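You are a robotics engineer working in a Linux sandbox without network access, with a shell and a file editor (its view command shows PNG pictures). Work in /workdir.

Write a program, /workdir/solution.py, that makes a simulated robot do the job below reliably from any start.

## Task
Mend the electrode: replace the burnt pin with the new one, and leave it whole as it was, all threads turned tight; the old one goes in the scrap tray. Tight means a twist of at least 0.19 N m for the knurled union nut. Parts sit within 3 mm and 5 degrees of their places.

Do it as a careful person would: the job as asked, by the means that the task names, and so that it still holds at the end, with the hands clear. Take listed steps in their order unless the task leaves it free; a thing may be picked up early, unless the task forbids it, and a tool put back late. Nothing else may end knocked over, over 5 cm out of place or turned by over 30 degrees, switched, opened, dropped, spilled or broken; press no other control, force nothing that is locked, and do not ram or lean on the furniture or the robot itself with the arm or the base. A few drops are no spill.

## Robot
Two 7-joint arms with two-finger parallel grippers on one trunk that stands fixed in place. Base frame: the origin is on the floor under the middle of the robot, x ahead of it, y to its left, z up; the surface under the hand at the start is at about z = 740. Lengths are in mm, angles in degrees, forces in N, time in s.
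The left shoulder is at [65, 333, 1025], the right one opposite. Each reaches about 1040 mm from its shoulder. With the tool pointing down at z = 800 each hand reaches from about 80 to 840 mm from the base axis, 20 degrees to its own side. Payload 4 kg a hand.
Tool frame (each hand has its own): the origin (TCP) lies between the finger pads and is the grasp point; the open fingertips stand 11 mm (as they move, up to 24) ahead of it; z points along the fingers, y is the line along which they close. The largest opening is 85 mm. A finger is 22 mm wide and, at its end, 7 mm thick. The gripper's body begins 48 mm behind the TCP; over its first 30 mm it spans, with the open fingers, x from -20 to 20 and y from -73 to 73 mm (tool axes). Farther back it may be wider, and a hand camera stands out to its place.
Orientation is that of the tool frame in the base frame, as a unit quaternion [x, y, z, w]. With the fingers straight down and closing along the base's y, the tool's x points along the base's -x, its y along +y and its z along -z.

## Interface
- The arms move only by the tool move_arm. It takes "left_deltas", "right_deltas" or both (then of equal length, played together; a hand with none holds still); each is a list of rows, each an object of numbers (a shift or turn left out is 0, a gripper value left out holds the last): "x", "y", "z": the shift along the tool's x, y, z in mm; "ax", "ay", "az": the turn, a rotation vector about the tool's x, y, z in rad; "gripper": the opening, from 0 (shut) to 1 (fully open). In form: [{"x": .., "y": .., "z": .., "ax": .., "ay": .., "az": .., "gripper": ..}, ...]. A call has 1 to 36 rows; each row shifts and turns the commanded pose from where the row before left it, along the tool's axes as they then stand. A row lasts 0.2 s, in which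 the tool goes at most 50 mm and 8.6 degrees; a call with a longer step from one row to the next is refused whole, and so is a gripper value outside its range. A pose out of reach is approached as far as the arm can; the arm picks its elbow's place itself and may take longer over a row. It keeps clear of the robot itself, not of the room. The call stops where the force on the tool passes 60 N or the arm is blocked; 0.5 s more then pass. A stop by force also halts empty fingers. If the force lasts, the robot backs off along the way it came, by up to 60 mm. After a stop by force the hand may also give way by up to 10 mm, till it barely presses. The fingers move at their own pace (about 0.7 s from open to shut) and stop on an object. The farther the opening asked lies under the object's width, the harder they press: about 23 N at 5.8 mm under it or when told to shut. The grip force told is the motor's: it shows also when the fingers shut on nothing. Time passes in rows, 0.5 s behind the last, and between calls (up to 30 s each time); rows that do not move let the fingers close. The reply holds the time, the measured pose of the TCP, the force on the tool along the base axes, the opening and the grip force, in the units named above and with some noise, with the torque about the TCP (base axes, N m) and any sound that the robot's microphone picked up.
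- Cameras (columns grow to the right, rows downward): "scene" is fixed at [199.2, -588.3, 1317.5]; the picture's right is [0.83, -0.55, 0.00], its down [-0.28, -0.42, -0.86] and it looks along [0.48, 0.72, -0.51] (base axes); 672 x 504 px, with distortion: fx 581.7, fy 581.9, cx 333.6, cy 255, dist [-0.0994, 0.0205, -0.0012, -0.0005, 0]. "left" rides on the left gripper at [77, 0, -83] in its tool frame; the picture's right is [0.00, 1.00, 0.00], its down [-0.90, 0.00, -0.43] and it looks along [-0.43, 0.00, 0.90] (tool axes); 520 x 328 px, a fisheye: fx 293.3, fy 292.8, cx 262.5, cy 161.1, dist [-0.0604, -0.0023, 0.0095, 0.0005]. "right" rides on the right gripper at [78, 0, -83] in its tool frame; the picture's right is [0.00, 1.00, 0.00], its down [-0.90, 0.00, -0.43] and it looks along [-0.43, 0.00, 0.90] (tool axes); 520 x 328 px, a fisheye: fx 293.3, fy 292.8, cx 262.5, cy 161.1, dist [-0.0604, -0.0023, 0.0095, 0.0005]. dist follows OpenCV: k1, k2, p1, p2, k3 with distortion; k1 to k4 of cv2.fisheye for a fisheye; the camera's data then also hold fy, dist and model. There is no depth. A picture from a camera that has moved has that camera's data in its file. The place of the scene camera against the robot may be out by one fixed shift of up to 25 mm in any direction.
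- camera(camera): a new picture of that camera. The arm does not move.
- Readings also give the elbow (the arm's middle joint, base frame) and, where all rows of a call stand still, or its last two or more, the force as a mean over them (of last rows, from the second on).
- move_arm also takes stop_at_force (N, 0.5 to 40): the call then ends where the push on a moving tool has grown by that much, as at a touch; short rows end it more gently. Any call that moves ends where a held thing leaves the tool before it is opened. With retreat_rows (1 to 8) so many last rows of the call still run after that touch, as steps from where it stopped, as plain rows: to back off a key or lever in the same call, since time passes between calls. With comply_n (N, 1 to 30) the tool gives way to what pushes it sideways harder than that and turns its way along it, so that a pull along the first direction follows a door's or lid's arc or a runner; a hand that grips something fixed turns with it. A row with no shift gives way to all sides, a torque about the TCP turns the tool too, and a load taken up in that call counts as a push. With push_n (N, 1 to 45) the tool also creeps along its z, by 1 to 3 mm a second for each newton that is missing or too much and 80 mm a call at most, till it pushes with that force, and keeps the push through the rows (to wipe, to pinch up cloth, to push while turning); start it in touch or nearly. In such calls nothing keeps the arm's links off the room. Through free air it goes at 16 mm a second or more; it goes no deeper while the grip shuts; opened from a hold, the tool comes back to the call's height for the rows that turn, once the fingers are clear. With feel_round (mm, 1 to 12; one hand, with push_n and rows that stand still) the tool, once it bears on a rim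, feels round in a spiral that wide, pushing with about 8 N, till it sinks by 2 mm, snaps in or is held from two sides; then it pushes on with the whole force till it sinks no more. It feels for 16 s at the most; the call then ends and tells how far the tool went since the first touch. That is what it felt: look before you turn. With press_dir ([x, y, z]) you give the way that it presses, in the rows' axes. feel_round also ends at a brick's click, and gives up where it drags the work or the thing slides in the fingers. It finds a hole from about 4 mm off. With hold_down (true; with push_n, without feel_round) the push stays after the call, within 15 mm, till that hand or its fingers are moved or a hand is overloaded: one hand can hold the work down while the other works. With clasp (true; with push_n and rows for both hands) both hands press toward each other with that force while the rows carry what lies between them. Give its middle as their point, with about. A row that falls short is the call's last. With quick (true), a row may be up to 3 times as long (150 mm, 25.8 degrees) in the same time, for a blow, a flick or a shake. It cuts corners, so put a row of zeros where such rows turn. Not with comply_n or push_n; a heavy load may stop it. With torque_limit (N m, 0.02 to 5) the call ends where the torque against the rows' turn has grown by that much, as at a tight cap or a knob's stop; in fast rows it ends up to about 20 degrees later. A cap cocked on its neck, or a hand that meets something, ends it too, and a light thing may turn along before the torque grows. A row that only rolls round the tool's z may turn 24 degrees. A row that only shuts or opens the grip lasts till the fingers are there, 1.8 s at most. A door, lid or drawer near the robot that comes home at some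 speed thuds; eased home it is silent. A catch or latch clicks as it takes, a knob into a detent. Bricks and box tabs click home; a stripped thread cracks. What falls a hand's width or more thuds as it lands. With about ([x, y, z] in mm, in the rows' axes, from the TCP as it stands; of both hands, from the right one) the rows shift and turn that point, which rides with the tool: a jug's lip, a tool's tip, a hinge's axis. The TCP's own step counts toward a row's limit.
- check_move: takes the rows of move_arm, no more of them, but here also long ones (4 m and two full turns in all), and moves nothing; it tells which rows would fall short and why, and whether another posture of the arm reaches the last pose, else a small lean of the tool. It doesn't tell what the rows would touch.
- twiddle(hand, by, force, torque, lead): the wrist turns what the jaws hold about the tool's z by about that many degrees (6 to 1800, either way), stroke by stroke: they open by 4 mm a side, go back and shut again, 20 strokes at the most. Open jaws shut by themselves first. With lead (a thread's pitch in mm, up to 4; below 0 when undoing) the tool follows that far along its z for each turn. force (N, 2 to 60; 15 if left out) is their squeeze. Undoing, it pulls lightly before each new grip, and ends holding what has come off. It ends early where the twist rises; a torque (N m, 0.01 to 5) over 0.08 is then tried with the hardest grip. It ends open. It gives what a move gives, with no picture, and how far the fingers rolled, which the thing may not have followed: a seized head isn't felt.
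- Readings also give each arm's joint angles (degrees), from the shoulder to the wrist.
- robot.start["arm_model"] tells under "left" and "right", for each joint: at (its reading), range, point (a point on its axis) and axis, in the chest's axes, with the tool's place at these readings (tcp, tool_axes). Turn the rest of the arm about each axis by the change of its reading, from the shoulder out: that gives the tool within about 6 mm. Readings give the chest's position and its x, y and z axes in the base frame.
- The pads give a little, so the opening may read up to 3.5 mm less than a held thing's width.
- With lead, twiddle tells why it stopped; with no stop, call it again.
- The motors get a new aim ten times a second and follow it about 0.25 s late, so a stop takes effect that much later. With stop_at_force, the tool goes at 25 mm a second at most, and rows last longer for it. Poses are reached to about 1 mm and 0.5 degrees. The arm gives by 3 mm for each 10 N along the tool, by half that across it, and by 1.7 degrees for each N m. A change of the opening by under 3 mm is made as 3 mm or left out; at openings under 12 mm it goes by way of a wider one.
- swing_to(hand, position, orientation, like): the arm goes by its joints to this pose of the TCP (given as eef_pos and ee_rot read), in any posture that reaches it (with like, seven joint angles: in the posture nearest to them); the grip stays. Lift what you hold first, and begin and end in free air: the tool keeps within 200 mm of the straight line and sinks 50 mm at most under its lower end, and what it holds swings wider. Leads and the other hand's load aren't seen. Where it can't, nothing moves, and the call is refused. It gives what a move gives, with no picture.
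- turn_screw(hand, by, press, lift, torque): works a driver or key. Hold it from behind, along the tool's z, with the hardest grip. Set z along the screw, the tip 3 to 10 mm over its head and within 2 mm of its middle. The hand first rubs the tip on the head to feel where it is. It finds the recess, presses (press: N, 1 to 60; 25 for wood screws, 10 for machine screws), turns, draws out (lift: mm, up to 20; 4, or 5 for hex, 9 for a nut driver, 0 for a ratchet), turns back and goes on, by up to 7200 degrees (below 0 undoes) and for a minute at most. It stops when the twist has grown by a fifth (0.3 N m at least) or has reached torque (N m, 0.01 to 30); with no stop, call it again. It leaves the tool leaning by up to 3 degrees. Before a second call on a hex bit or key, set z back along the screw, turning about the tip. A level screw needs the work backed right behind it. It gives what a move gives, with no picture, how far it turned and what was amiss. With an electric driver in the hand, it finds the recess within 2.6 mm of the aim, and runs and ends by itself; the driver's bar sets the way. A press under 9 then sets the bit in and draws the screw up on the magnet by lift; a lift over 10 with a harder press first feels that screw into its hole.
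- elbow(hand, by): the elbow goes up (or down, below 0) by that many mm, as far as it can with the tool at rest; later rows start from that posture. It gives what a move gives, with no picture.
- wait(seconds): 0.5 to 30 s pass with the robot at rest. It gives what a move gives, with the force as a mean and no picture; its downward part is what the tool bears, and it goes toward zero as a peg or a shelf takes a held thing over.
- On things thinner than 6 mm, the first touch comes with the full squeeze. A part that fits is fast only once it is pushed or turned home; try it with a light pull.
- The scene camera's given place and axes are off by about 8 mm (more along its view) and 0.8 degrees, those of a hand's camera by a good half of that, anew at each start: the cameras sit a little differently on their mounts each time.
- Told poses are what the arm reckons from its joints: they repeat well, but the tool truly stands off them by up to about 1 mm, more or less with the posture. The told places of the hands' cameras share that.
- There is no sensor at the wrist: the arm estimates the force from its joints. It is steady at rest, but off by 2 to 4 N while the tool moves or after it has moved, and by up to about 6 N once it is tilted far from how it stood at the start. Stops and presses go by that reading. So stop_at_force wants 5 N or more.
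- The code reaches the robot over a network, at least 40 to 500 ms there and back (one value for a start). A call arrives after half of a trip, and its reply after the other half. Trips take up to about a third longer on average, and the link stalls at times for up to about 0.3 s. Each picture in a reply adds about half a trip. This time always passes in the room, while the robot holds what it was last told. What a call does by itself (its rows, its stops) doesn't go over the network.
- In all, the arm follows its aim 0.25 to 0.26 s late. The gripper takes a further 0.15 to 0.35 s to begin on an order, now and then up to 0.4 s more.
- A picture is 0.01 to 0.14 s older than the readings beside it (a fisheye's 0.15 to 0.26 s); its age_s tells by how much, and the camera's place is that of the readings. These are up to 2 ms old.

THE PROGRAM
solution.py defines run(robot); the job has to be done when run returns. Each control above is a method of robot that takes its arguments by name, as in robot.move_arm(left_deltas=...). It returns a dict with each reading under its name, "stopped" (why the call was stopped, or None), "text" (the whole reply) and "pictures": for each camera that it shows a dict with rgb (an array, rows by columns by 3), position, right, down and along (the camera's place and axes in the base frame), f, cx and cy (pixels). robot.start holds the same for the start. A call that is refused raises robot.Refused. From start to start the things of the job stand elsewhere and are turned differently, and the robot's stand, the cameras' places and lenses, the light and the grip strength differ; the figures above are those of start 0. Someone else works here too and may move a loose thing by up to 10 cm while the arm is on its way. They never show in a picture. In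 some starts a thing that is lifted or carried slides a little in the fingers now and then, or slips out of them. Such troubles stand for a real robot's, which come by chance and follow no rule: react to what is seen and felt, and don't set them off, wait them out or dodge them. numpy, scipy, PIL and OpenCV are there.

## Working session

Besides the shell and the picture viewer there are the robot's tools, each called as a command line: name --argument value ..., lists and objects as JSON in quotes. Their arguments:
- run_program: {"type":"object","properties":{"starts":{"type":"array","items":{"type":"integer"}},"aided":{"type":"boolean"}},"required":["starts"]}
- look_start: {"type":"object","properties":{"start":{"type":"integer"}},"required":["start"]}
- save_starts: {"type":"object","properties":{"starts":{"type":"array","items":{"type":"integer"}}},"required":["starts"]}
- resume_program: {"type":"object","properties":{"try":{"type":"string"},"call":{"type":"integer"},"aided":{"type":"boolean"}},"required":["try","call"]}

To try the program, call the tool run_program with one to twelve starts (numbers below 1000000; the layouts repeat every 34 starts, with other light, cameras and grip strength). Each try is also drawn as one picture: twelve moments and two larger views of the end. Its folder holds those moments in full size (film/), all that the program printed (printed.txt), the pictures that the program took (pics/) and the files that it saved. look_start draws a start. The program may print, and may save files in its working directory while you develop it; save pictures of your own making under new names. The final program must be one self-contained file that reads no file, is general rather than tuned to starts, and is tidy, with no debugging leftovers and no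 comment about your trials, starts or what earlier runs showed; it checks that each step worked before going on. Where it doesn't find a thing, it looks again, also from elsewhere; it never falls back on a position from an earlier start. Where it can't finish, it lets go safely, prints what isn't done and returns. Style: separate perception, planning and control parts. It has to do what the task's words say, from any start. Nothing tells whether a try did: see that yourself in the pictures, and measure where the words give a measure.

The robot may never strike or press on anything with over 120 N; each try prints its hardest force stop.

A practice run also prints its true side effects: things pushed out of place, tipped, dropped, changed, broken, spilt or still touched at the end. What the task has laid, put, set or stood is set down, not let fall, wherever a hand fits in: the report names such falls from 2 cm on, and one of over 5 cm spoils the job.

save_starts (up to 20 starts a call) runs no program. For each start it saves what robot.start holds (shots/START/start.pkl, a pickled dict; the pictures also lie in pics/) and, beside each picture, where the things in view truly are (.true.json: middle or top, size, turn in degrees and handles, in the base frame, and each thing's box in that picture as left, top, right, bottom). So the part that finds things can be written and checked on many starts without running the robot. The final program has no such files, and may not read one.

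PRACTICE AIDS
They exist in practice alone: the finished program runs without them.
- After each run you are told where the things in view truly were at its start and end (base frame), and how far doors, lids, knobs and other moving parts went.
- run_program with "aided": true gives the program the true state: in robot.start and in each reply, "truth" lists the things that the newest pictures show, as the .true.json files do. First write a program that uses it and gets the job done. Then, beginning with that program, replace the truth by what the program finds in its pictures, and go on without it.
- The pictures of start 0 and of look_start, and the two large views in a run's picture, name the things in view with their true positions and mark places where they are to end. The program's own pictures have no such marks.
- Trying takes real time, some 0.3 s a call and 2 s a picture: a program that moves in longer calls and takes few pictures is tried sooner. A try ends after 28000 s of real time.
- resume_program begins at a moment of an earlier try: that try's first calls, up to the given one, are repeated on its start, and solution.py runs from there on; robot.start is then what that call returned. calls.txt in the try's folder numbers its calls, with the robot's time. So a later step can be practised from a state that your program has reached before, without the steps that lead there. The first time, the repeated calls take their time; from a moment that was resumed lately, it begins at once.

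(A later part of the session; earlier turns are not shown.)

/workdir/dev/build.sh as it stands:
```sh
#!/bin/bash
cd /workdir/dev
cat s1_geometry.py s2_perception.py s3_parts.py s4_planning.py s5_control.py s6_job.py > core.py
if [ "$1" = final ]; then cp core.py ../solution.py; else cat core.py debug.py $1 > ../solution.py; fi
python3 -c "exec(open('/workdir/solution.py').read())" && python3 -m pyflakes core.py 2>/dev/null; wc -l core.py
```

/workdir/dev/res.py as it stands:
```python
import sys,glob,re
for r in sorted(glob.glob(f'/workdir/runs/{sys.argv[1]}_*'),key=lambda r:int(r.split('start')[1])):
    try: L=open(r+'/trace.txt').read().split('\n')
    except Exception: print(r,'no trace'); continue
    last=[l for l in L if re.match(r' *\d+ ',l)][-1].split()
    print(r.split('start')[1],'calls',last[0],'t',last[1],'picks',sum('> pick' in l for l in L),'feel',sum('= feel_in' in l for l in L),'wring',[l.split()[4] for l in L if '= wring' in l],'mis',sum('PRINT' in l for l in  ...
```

run_program --starts '[37,1022,1031,1032,1033,1040,1048,1051,1085,1091]' --aided true

```text
start 37: the program ran to its end; ended at 644 s after 318 calls; force stops 0; side effects: none; picture: runs/024_start37/film.png
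truly, at the start (base frame, mm): new pin middle [550.0, 465.0, 772.0], turned 15.0 degrees; copper head middle [690.0, 50.0, 848.0], turned -90.0 degrees; knurled union nut middle [690.0, 50.0, 831.0], turned -90.0 degrees; burnt pin middle [690.0, 50.0, 848.0], turned -90.0 degrees; tray top [726.0, -288.0, 744.0], turned -118.0 degrees
truly, at the end (base frame, mm): copper head middle [690.0, 50.0, 848.0], turned -90.0 degrees; knurled union nut middle [690.0, 50.0, 831.0], turned -147.0 degrees; burnt pin middle [726.0, -289.0, 776.0], turned -98.0 degrees; tray top [726.0, -288.0, 744.0], turned -118.0 degrees; blue pad middle [670.0, 350.0, 744.0], turned -86.0 degrees

start 1022: the program ran to its end; ended at 647 s after 329 calls; force stops 0; side effects: none; picture: runs/024_start1022/film.png
truly, at the start (base frame, mm): new pin middle [536.0, 236.0, 780.0], turned 106.0 degrees; copper head middle [690.0, 50.0, 848.0], turned -90.0 degrees; knurled union nut middle [690.0, 50.0, 831.0], turned -90.0 degrees; burnt pin middle [690.0, 50.0, 848.0], turned -90.0 degrees; tray top [612.0, -216.0, 744.0], turned -61.0 degrees; blue pad middle [577.0, 222.0, 744.0], turned -80.0 degrees
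truly, at the end (base frame, mm): new pin middle [690.0, 50.0, 848.0], turned 73.0 degrees; copper head middle [690.0, 50.0, 848.0], turned -70.0 degrees; knurled union nut middle [690.0, 50.0, 831.0], turned -170.0 degrees; burnt pin middle [614.0, -219.0, 776.0], turned -92.0 degrees; tray top [612.0, -216.0, 744.0], turned -61.0 degrees; blue pad middle [577.0, 222.0, 744.0], turned -80.0 degrees; scrap tray middle [612.0, -216.0, 755.0], turned -61.0 degrees

start 1031: the program ran to its end; ended at 701 s after 338 calls; force stops 0; side effects: none; picture: runs/024_start1031/film.png
truly, at the start (base frame, mm): new pin middle [563.0, 252.0, 772.0], turned -130.0 degrees; copper head middle [690.0, 50.0, 848.0], turned -90.0 degrees; knurled union nut middle [690.0, 50.0, 831.0], turned -90.0 degrees; burnt pin middle [690.0, 50.0, 848.0], turned -90.0 degrees; tray top [771.0, -257.0, 744.0], turned -98.0 degrees; blue pad middle [670.0, 350.0, 744.0], turned -86.0 degrees
truly, at the end (base frame, mm): new pin middle [690.0, 50.0, 848.0], turned -146.0 degrees; copper head middle [690.0, 50.0, 848.0], turned -90.0 degrees; knurled union nut middle [690.0, 50.0, 831.0], turned 175.0 degrees; burnt pin middle [773.0, -260.0, 776.0], turned -96.0 degrees; tray top [771.0, -257.0, 744.0], turned -98.0 degrees; blue pad middle [670.0, 350.0, 744.0], turned -86.0 degrees
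209:Trying again, because the sleeve is no longer where it was.

start 1032: the program ran to its end; ended at 672 s after 310 calls; force stops 0; side effects: none; picture: runs/024_start1032/film.png
truly, at the start (base frame, mm): new pin middle [610.0, 167.0, 772.0], turned 111.0 degrees; copper head middle [690.0, -50.0, 848.0], turned -90.0 degrees; knurled union nut middle [690.0, -50.0, 831.0], turned -90.0 degrees; burnt pin middle [690.0, -50.0, 848.0], turned -90.0 degrees; tray top [628.0, -394.0, 744.0], turned -104.0 degrees
truly, at the end (base frame, mm): new pin middle [690.0, -50.0, 848.0], turned 99.0 degrees; copper head middle [690.0, -50.0, 848.0], turned -72.0 degrees; knurled union nut middle [690.0, -50.0, 831.0], turned 139.0 degrees; burnt pin middle [630.0, -393.0, 776.0], turned -101.0 degrees; tray top [628.0, -394.0, 744.0], turned -104.0 degrees; scrap tray middle [628.0, -394.0, 755.0], turned -104.0 degrees

start 1033: the program ran to its end; ended at 632 s after 342 calls; force stops 0; side effects: none; picture: runs/024_start1033/film.png
truly, at the start (base frame, mm): new pin middle [636.0, 199.0, 772.0], turned 174.0 degrees; copper head middle [690.0, 50.0, 848.0], turned -90.0 degrees; knurled union nut middle [690.0, 50.0, 831.0], turned -90.0 degrees; burnt pin middle [690.0, 50.0, 848.0], turned -90.0 degrees; tray top [634.0, -191.0, 744.0], turned -86.0 degrees; scrap tray middle [634.0, -191.0, 755.0], turned -86.0 degrees
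truly, at the end (base frame, mm): new pin middle [690.0, 50.0, 848.0], turned 162.0 degrees; copper head middle [690.0, 50.0, 848.0], turned -109.0 degrees; knurled union nut middle [690.0, 50.0, 831.0], turned -136.0 degrees; burnt pin middle [636.0, -193.0, 776.0], turned -110.0 degrees; tray top [634.0, -191.0, 744.0], turned -86.0 degrees; blue pad middle [670.0, 350.0, 744.0], turned -86.0 degrees
85:Trying again, because the union nut slipped out of the fingers.

start 1040: the program ran to its end; ended at 592 s after 307 calls; force stops 0; side effects: none; picture: runs/024_start1040/film.png
truly, at the start (base frame, mm): new pin middle [741.0, 176.0, 772.0], turned -45.0 degrees; copper head middle [690.0, 50.0, 848.0], turned -90.0 degrees; knurled union nut middle [690.0, 50.0, 831.0], turned -90.0 degrees; burnt pin middle [690.0, 50.0, 848.0], turned -90.0 degrees; tray top [627.0, -203.0, 744.0], turned -65.0 degrees; scrap tray middle [627.0, -203.0, 755.0], turned -65.0 degrees; blue pad middle [670.0, 350.0, 744.0], turned -86.0 degrees
truly, at the end (base frame, mm): new pin middle [690.0, 50.0, 848.0], turned -58.0 degrees; copper head middle [690.0, 50.0, 848.0], turned -70.0 degrees; knurled union nut middle [690.0, 50.0, 831.0], turned -145.0 degrees; burnt pin middle [627.0, -206.0, 776.0], turned -91.0 degrees; tray top [627.0, -203.0, 744.0], turned -65.0 degrees; blue pad middle [670.0, 350.0, 744.0], turned -86.0 degrees

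start 1048: the program ran to its end; ended at 689 s after 314 calls; force stops 0; side effects: none; picture: runs/024_start1048/film.png
truly, at the start (base frame, mm): new pin middle [698.0, 199.0, 772.0], turned 126.0 degrees; copper head middle [690.0, 50.0, 848.0], turned -90.0 degrees; knurled union nut middle [690.0, 50.0, 831.0], turned -90.0 degrees; burnt pin middle [690.0, 50.0, 848.0], turned -90.0 degrees; tray top [609.0, -213.0, 744.0], turned -56.0 degrees; scrap tray middle [609.0, -213.0, 755.0], turned -56.0 degrees
truly, at the end (base frame, mm): new pin middle [690.0, 50.0, 848.0], turned 113.0 degrees; copper head middle [690.0, 50.0, 848.0], turned -70.0 degrees; knurled union nut middle [690.0, 50.0, 831.0], turned -149.0 degrees; burnt pin middle [610.0, -214.0, 776.0], turned -110.0 degrees; tray top [609.0, -213.0, 744.0], turned -56.0 degrees; blue pad middle [670.0, 350.0, 744.0], turned -86.0 degrees; scrap tray middle [609.0, -213.0, 755.0], turned -56.0 degrees

start 1051: the program ran to its end; ended at 600 s after 316 calls; force stops 0; side effects: none; picture: runs/024_start1051/film.png
truly, at the start (base frame, mm): new pin middle [589.0, 351.0, 772.0], turned 143.0 degrees; copper head middle [690.0, 50.0, 848.0], turned -90.0 degrees; knurled union nut middle [690.0, 50.0, 831.0], turned -90.0 degrees; burnt pin middle [690.0, 50.0, 848.0], turned -90.0 degrees; tray top [556.0, -190.0, 744.0], turned -104.0 degrees; scrap tray middle [556.0, -190.0, 755.0], turned -104.0 degrees
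truly, at the end (base frame, mm): new pin middle [690.0, 51.0, 848.0], turned 97.0 degrees; copper head middle [690.0, 50.0, 848.0], turned -89.0 degrees; knurled union nut middle [690.0, 50.0, 831.0], turned 175.0 degrees; burnt pin middle [557.0, -194.0, 776.0], turned -92.0 degrees; tray top [556.0, -190.0, 744.0], turned -104.0 degrees; blue pad middle [670.0, 350.0, 744.0], turned -86.0 degrees; scrap tray middle [556.0, -190.0, 755.0], turned -104.0 degrees

start 1085: the program ran to its end; ended at 860 s after 441 calls; force stops 0; side effects: none; picture: runs/024_start1085/film.png
truly, at the start (base frame, mm): new pin middle [589.0, 351.0, 772.0], turned 143.0 degrees; copper head middle [690.0, 50.0, 848.0], turned -90.0 degrees; knurled union nut middle [690.0, 50.0, 831.0], turned -90.0 degrees; tray top [556.0, -190.0, 744.0], turned -104.0 degrees; blue pad middle [670.0, 350.0, 744.0], turned -86.0 degrees
truly, at the end (base frame, mm): new pin middle [690.0, 51.0, 848.0], turned 99.0 degrees; copper head middle [690.0, 51.0, 848.0], turned -87.0 degrees; knurled union nut middle [690.0, 50.0, 831.0], turned -10.0 degrees; burnt pin middle [556.0, -195.0, 776.0], turned -93.0 degrees; tray top [556.0, -190.0, 744.0], turned -104.0 degrees; blue pad middle [670.0, 350.0, 744.0], turned -86.0 degrees; scrap tray middle [556.0, -190.0, 755.0], turned -104.0 degrees
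133:Trying again, because the sleeve slipped out of the fingers. 260:Trying again, because the union nut slipped out of the fingers. 287:Trying again, because the union nut slipped out of the fingers. 333:Trying again, because the union nut slipped out of the fingers.

start 1091: the program ran to its end; ended at 734 s after 357 calls; force stops 0; side effects: none; picture: runs/024_start1091/film.png
truly, at the start (base frame, mm): new pin middle [550.0, 465.0, 772.0], turned 15.0 degrees; copper head middle [690.0, 50.0, 848.0], turned -90.0 degrees; knurled union nut middle [690.0, 50.0, 831.0], turned -90.0 degrees; burnt pin middle [690.0, 50.0, 848.0], turned -90.0 degrees; tray top [726.0, -288.0, 744.0], turned -118.0 degrees
truly, at the end (base frame, mm): new pin middle [690.0, 50.0, 848.0], turned -24.0 degrees; copper head middle [690.0, 50.0, 848.0], turned -70.0 degrees; knurled union nut middle [690.0, 50.0, 831.0], turned 156.0 degrees; burnt pin middle [729.0, -289.0, 776.0], turned -97.0 degrees; tray top [726.0, -288.0, 744.0], turned -118.0 degrees; blue pad middle [670.0, 350.0, 744.0], turned -86.0 degrees
209:Trying again, because the sleeve is no longer where it was.
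```

```bash
cd /workdir/dev && ./build.sh final; wc -l /workdir/solution.py; awk 'length>120' /workdir/solution.py | wc -l; python3 -c "import ast;ast.parse(open('/workdir/solution.py').read())"; python3 res.py 024; grep -n -i -E "truth|debug|open\(|pickle|imwrite|\.save" /workdir/solution.py | head
```

```text
1792 core.py
1792 /workdir/solution.py
0
37 calls 318 t 644.0 picks 8 feel 0 wring ['0.80'] mis 0
1022 calls 329 t 646.7 picks 8 feel 0 wring ['0.08', '0.58'] mis 0
1031 calls 338 t 700.9 picks 9 feel 0 wring ['0.38'] mis 1
1032 calls 310 t 671.8 picks 8 feel 1 wring ['0.40'] mis 0
1033 calls 342 t 631.7 picks 9 feel 0 wring ['0.44'] mis 1
1040 calls 307 t 591.9 picks 8 feel 0 wring ['0.41'] mis 0
1048 calls 314 t 689.1 picks 8 feel 0 wring ['0.47'] mis 0
1051 calls 316 t 600.3 picks 8 feel 0 wring ['0.39'] mis 0
1085 calls 441 t 859.5 picks 12 feel 1 wring ['0.48'] mis 4
1091 calls 357 t 733.7 picks 9 feel 0 wring ['0.08', '0.50'] mis 1
```

run_program --starts '[46,47,48,49,50,51,52,53,54,55,56,57]'

```text
start 46: the program ran to its end; ended at 783 s after 356 calls; force stops 0; side effects: none; picture: runs/025_start46/film.png
truly, at the start (base frame, mm): new pin middle [610.0, 168.0, 772.0], turned 111.0 degrees; copper head middle [690.0, -50.0, 848.0], turned -90.0 degrees; knurled union nut middle [690.0, -50.0, 831.0], turned -90.0 degrees; burnt pin middle [690.0, -50.0, 848.0], turned -90.0 degrees; tray top [628.0, -394.0, 744.0], turned -104.0 degrees; scrap tray middle [628.0, -394.0, 755.0], turned -104.0 degrees
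truly, at the end (base frame, mm): new pin middle [690.0, -50.0, 848.0], turned 113.0 degrees; copper head middle [690.0, -50.0, 848.0], turned -47.0 degrees; knurled union nut middle [690.0, -50.0, 831.0], turned 124.0 degrees; burnt pin middle [631.0, -395.0, 776.0], turned -91.0 degrees; tray top [628.0, -394.0, 744.0], turned -104.0 degrees; scrap tray middle [628.0, -394.0, 755.0], turned -104.0 degrees
Trying again, because the union nut slipped out of the fingers.
Trying again, because the copper head slipped out of the fingers.

start 47: the program ran to its end; ended at 742 s after 354 calls; force stops 0; side effects: none; picture: runs/025_start47/film.png
truly, at the start (base frame, mm): new pin middle [636.0, 199.0, 772.0], turned 174.0 degrees; copper head middle [690.0, 50.0, 848.0], turned -90.0 degrees; knurled union nut middle [690.0, 50.0, 831.0], turned -90.0 degrees; burnt pin middle [690.0, 50.0, 848.0], turned -90.0 degrees; tray top [634.0, -191.0, 744.0], turned -86.0 degrees; scrap tray middle [634.0, -191.0, 755.0], turned -86.0 degrees
truly, at the end (base frame, mm): new pin middle [690.0, 50.0, 848.0], turned 165.0 degrees; copper head middle [690.0, 50.0, 848.0], turned -90.0 degrees; knurled union nut middle [690.0, 50.0, 831.0], turned 135.0 degrees; burnt pin middle [636.0, -195.0, 776.0], turned -128.0 degrees; tray top [634.0, -191.0, 744.0], turned -86.0 degrees; blue pad middle [670.0, 350.0, 744.0], turned -86.0 degrees
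Trying again, because the sleeve is no longer where it was.

start 48: the program ran to its end; ended at 614 s after 323 calls; force stops 0; side effects: none; picture: runs/025_start48/film.png
truly, at the start (base frame, mm): new pin middle [533.0, 311.0, 772.0], turned -144.0 degrees; copper head middle [640.0, -100.0, 848.0], turned -90.0 degrees; knurled union nut middle [640.0, -100.0, 831.0], turned -90.0 degrees; burnt pin middle [640.0, -100.0, 848.0], turned -90.0 degrees; tray top [495.0, -321.0, 744.0], turned -63.0 degrees; scrap tray middle [495.0, -321.0, 755.0], turned -63.0 degrees; blue pad middle [620.0, 200.0, 744.0], turned -86.0 degrees
truly, at the end (base frame, mm): new pin middle [640.0, -100.0, 848.0], turned 161.0 degrees; copper head middle [640.0, -100.0, 848.0], turned -73.0 degrees; knurled union nut middle [640.0, -100.0, 831.0], turned -154.0 degrees; burnt pin middle [497.0, -321.0, 776.0], turned -91.0 degrees; tray top [495.0, -321.0, 744.0], turned -63.0 degrees; scrap tray middle [495.0, -321.0, 755.0], turned -63.0 degrees

start 49: the program ran to its end; ended at 602 s after 326 calls; force stops 0; side effects: none; picture: runs/025_start49/film.png
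truly, at the start (base frame, mm): new pin middle [503.0, 161.0, 780.0], turned -10.0 degrees; copper head middle [640.0, -100.0, 848.0], turned -90.0 degrees; knurled union nut middle [640.0, -100.0, 831.0], turned -90.0 degrees; burnt pin middle [640.0, -100.0, 848.0], turned -90.0 degrees; tray top [623.0, -429.0, 744.0], turned -100.0 degrees; blue pad middle [497.0, 116.0, 744.0], turned -68.0 degrees
truly, at the end (base frame, mm): new pin middle [640.0, -100.0, 848.0], turned -37.0 degrees; copper head middle [640.0, -100.0, 848.0], turned -69.0 degrees; knurled union nut middle [640.0, -100.0, 831.0], turned -174.0 degrees; burnt pin middle [627.0, -429.0, 776.0], turned -80.0 degrees; tray top [623.0, -429.0, 744.0], turned -100.0 degrees; scrap tray middle [623.0, -429.0, 755.0], turned -100.0 degrees

start 50: the program ran to its end; ended at 672 s after 306 calls; force stops 0; side effects: none; picture: runs/025_start50/film.png
truly, at the start (base frame, mm): new pin middle [585.0, 65.0, 772.0], turned -66.0 degrees; copper head middle [690.0, 150.0, 848.0], turned -90.0 degrees; knurled union nut middle [690.0, 150.0, 831.0], turned -90.0 degrees; burnt pin middle [690.0, 150.0, 848.0], turned -90.0 degrees; tray top [688.0, -161.0, 744.0], turned -71.0 degrees
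truly, at the end (base frame, mm): new pin middle [690.0, 150.0, 848.0], turned -55.0 degrees; copper head middle [690.0, 150.0, 848.0], turned -71.0 degrees; knurled union nut middle [690.0, 150.0, 831.0], turned -142.0 degrees; burnt pin middle [688.0, -163.0, 776.0], turned -94.0 degrees; tray top [688.0, -161.0, 744.0], turned -71.0 degrees; blue pad middle [670.0, 450.0, 744.0], turned -86.0 degrees

start 51: the program ran to its end; ended at 608 s after 319 calls; force stops 0; side effects: none; picture: runs/025_start51/film.png
truly, at the start (base frame, mm): new pin middle [786.0, 484.0, 772.0], turned 117.0 degrees; copper head middle [690.0, 100.0, 848.0], turned -90.0 degrees; knurled union nut middle [690.0, 100.0, 831.0], turned -90.0 degrees; burnt pin middle [690.0, 100.0, 848.0], turned -90.0 degrees; tray top [576.0, -176.0, 744.0], turned -55.0 degrees; scrap tray middle [576.0, -176.0, 755.0], turned -55.0 degrees
truly, at the end (base frame, mm): new pin middle [690.0, 100.0, 848.0], turned 64.0 degrees; copper head middle [690.0, 100.0, 848.0], turned -70.0 degrees; knurled union nut middle [690.0, 100.0, 831.0], turned -133.0 degrees; burnt pin middle [578.0, -177.0, 776.0], turned -94.0 degrees; tray top [576.0, -176.0, 744.0], turned -55.0 degrees; blue pad middle [670.0, 400.0, 744.0], turned -86.0 degrees

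start 52: the program ran to its end; ended at 731 s after 335 calls; force stops 0; side effects: none; picture: runs/025_start52/film.png
truly, at the start (base frame, mm): new pin middle [739.0, 288.0, 772.0], turned 66.0 degrees; copper head middle [640.0, 100.0, 848.0], turned -90.0 degrees; knurled union nut middle [640.0, 100.0, 831.0], turned -90.0 degrees; burnt pin middle [640.0, 100.0, 848.0], turned -90.0 degrees; tray top [521.0, -250.0, 744.0], turned -99.0 degrees; blue pad middle [620.0, 400.0, 744.0], turned -86.0 degrees
truly, at the end (base frame, mm): new pin middle [640.0, 100.0, 848.0], turned 8.0 degrees; copper head middle [640.0, 100.0, 848.0], turned -86.0 degrees; knurled union nut middle [640.0, 100.0, 831.0], turned -146.0 degrees; burnt pin middle [525.0, -252.0, 776.0], turned -101.0 degrees; tray top [521.0, -250.0, 744.0], turned -99.0 degrees; blue pad middle [620.0, 400.0, 744.0], turned -86.0 degrees; scrap tray middle [521.0, -250.0, 755.0], turned -99.0 degrees
Trying again, because the union nut slipped out of the fingers.

start 53: the program ran to its end; ended at 633 s after 320 calls; force stops 0; side effects: none; picture: runs/025_start53/film.png
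truly, at the start (base frame, mm): new pin middle [467.0, 105.0, 772.0], turned -139.0 degrees; copper head middle [640.0, 50.0, 848.0], turned -90.0 degrees; knurled union nut middle [640.0, 50.0, 831.0], turned -90.0 degrees; burnt pin middle [640.0, 50.0, 848.0], turned -90.0 degrees; tray top [498.0, -165.0, 744.0], turned -108.0 degrees; scrap tray middle [498.0, -165.0, 755.0], turned -108.0 degrees
truly, at the end (base frame, mm): new pin middle [640.0, 50.0, 848.0], turned -137.0 degrees; copper head middle [640.0, 50.0, 848.0], turned -91.0 degrees; knurled union nut middle [640.0, 50.0, 831.0], turned -152.0 degrees; burnt pin middle [502.0, -166.0, 776.0], turned -92.0 degrees; tray top [498.0, -165.0, 744.0], turned -108.0 degrees; blue pad middle [620.0, 350.0, 744.0], turned -86.0 degrees; scrap tray middle [498.0, -165.0, 755.0], turned -108.0 degrees

start 54: the program ran to its end; ended at 649 s after 345 calls; force stops 0; side effects: none; picture: runs/025_start54/film.png
truly, at the start (base frame, mm): new pin middle [741.0, 176.0, 772.0], turned -45.0 degrees; copper head middle [690.0, 50.0, 848.0], turned -90.0 degrees; knurled union nut middle [690.0, 50.0, 831.0], turned -90.0 degrees; burnt pin middle [690.0, 50.0, 848.0], turned -90.0 degrees; tray top [627.0, -203.0, 744.0], turned -65.0 degrees; scrap tray middle [627.0, -203.0, 755.0], turned -65.0 degrees
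truly, at the end (base frame, mm): new pin middle [690.0, 50.0, 848.0], turned -35.0 degrees; copper head middle [690.0, 50.0, 848.0], turned -144.0 degrees; knurled union nut middle [690.0, 50.0, 831.0], turned -130.0 degrees; burnt pin middle [627.0, -208.0, 776.0], turned -123.0 degrees; tray top [627.0, -203.0, 744.0], turned -65.0 degrees; blue pad middle [670.0, 350.0, 744.0], turned -86.0 degrees
Trying again, because the burnt pin slipped out of the fingers.
Trying again, because the copper head is no longer where it was.

start 55: the program ran to its end; ended at 643 s after 340 calls; force stops 0; side effects: none; picture: runs/025_start55/film.png
truly, at the start (base frame, mm): new pin middle [658.0, 271.0, 772.0], turned 165.0 degrees; copper head middle [640.0, 100.0, 848.0], turned -90.0 degrees; knurled union nut middle [640.0, 100.0, 831.0], turned -90.0 degrees; burnt pin middle [640.0, 100.0, 848.0], turned -90.0 degrees; tray top [750.0, -247.0, 744.0], turned -88.0 degrees
truly, at the end (base frame, mm): new pin middle [640.0, 100.0, 848.0], turned 147.0 degrees; copper head middle [640.0, 100.0, 848.0], turned -93.0 degrees; knurled union nut middle [640.0, 100.0, 831.0], turned -168.0 degrees; burnt pin middle [753.0, -248.0, 776.0], turned -99.0 degrees; tray top [750.0, -247.0, 744.0], turned -88.0 degrees; blue pad middle [620.0, 400.0, 744.0], turned -86.0 degrees
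Trying again, because the fingers missed the copper head.

start 56: the program ran to its end; ended at 731 s after 370 calls; force stops 0; side effects: none; picture: runs/025_start56/film.png
truly, at the start (base frame, mm): new pin middle [545.0, 7.0, 772.0], turned -40.0 degrees; copper head middle [640.0, -100.0, 848.0], turned -90.0 degrees; knurled union nut middle [640.0, -100.0, 831.0], turned -90.0 degrees; burnt pin middle [640.0, -100.0, 848.0], turned -90.0 degrees; tray top [523.0, -288.0, 744.0], turned -69.0 degrees; scrap tray middle [523.0, -288.0, 755.0], turned -69.0 degrees; blue pad middle [620.0, 200.0, 744.0], turned -86.0 degrees
truly, at the end (base frame, mm): new pin middle [640.0, -100.0, 848.0], turned -73.0 degrees; copper head middle [640.0, -100.0, 848.0], turned -91.0 degrees; knurled union nut middle [640.0, -100.0, 831.0], turned -174.0 degrees; burnt pin middle [528.0, -288.0, 776.0], turned -87.0 degrees; tray top [523.0, -288.0, 744.0], turned -69.0 degrees; scrap tray middle [523.0, -288.0, 755.0], turned -69.0 degrees
Trying again, because the sleeve is no longer where it was.

start 57: the program ran to its end; ended at 605 s after 308 calls; force stops 0; side effects: none; picture: runs/025_start57/film.png
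truly, at the start (base frame, mm): new pin middle [514.0, 185.0, 772.0], turned 125.0 degrees; copper head middle [640.0, -50.0, 848.0], turned -90.0 degrees; knurled union nut middle [640.0, -50.0, 831.0], turned -90.0 degrees; burnt pin middle [640.0, -50.0, 848.0], turned -90.0 degrees; tray top [584.0, -387.0, 744.0], turned -63.0 degrees; scrap tray middle [584.0, -387.0, 755.0], turned -63.0 degrees; blue pad middle [620.0, 250.0, 744.0], turned -86.0 degrees
truly, at the end (base frame, mm): new pin middle [640.0, -50.0, 848.0], turned 102.0 degrees; copper head middle [640.0, -50.0, 848.0], turned -91.0 degrees; knurled union nut middle [640.0, -50.0, 831.0], turned 174.0 degrees; burnt pin middle [585.0, -387.0, 776.0], turned -82.0 degrees; tray top [584.0, -387.0, 744.0], turned -63.0 degrees; scrap tray middle [584.0, -387.0, 755.0], turned -63.0 degrees; blue pad middle [620.0, 250.0, 744.0], turned -86.0 degrees
```

View /workdir/runs/025_start46/film.png

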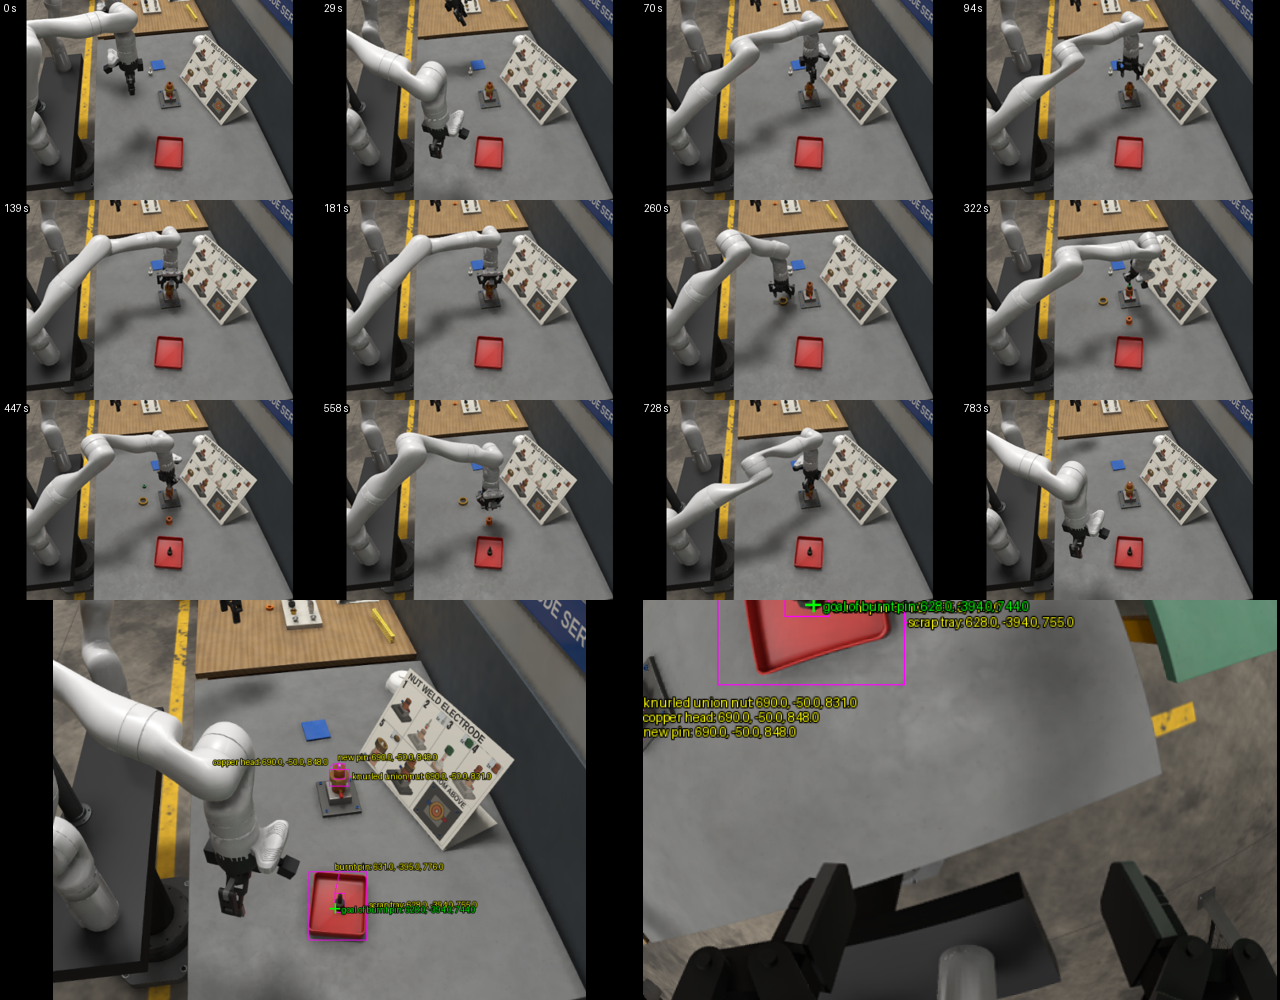

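```bash
cd /workdir; ls runs/025_start46; cat runs/025_start46/printed.txt; head -c 1500 runs/025_start46/calls.txt; for s in 46 47 48 49 50 51 52 53 54 55 56 57; do echo == $s; cat runs/025_start$s/printed.txt; done
```

```text
calls.txt
film
film.png
pics
printed.txt
solution.py
Trying again, because the union nut slipped out of the fingers.
Trying again, because the copper head slipped out of the fingers.
1 8.1 s swing_to
2 16.8 s swing_to
3 17.1 s check_move
4 19.9 s move_arm
5 20.2 s camera
6 20.8 s check_move
7 23.8 s move_arm
8 24.1 s camera
9 25.0 s check_move
10 27.8 s move_arm
11 28.8 s swing_to
12 29.3 s check_move
13 32.1 s move_arm
14 32.4 s camera
15 33.0 s check_move
16 35.2 s move_arm
17 35.5 s camera
18 36.2 s check_move
19 40.8 s move_arm
20 41.1 s camera
21 41.8 s check_move
22 43.8 s move_arm
23 44.1 s camera
24 45.4 s check_move
25 50.1 s move_arm
26 53.1 s swing_to
27 53.5 s check_move
28 57.6 s move_arm
29 57.9 s camera
30 58.6 s check_move
31 61.6 s move_arm
32 62.0 s camera
33 62.6 s check_move
34 65.4 s move_arm
35 65.7 s camera
36 66.4 s check_move
37 69.8 s move_arm
38 70.1 s camera
39 73.5 s check_move
40 76.1 s move_arm
41 76.5 s camera
42 77.8 s check_move
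43 81.0 s move_arm
44 81.3 s camera
45 82.3 s check_move
46 86.1 s move_arm
47 86.4 s camera
48 89.0 s move_arm
49 89.5 s check_move
50 93.5 s move_arm
51 94.8 s move_arm
52 101.2 s move_arm
53 103.3 s move_arm
54 105.8 s move_arm
55 107.2 s move_arm
56 112.1 s move_arm
57 114.2 s move_arm
58 119.1 s move_arm
59 120.5 s move_arm
60 125.5 s move_arm
61 127.6 s move_arm
62 132.5 s move_arm
63 134.1 s move_arm
64 139.0 s move_arm
65 141.1 s move_arm
66 146.0 s move_arm
67 147.4 s move_arm
68 152.3 s move_arm
69 154.2 s move_arm
70 159.1 s move_arm
71 160.5 s move_arm
72 165.4 s move_arm
73 167.4 s move_arm
74 172.2 s move_arm
75 174.5 s move_arm
76 179.5 s move_arm
77 181.4 s move_arm
78 186.3 s move== 46
Trying again, because the union nut slipped out of the fingers.
Trying again, because the copper head slipped out of the fingers.
== 47
Trying again, because the sleeve is no longer where it was.
== 48
== 49
== 50
== 51
== 52
Trying again, because the union nut slipped out of the fingers.
== 53
== 54
Trying again, because the burnt pin slipped out of the fingers.
Trying again, because the copper head is no longer where it was.
== 55
Trying again, because the fingers missed the copper head.
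== 56
Trying again, because the sleeve is no longer where it was.
== 57
```

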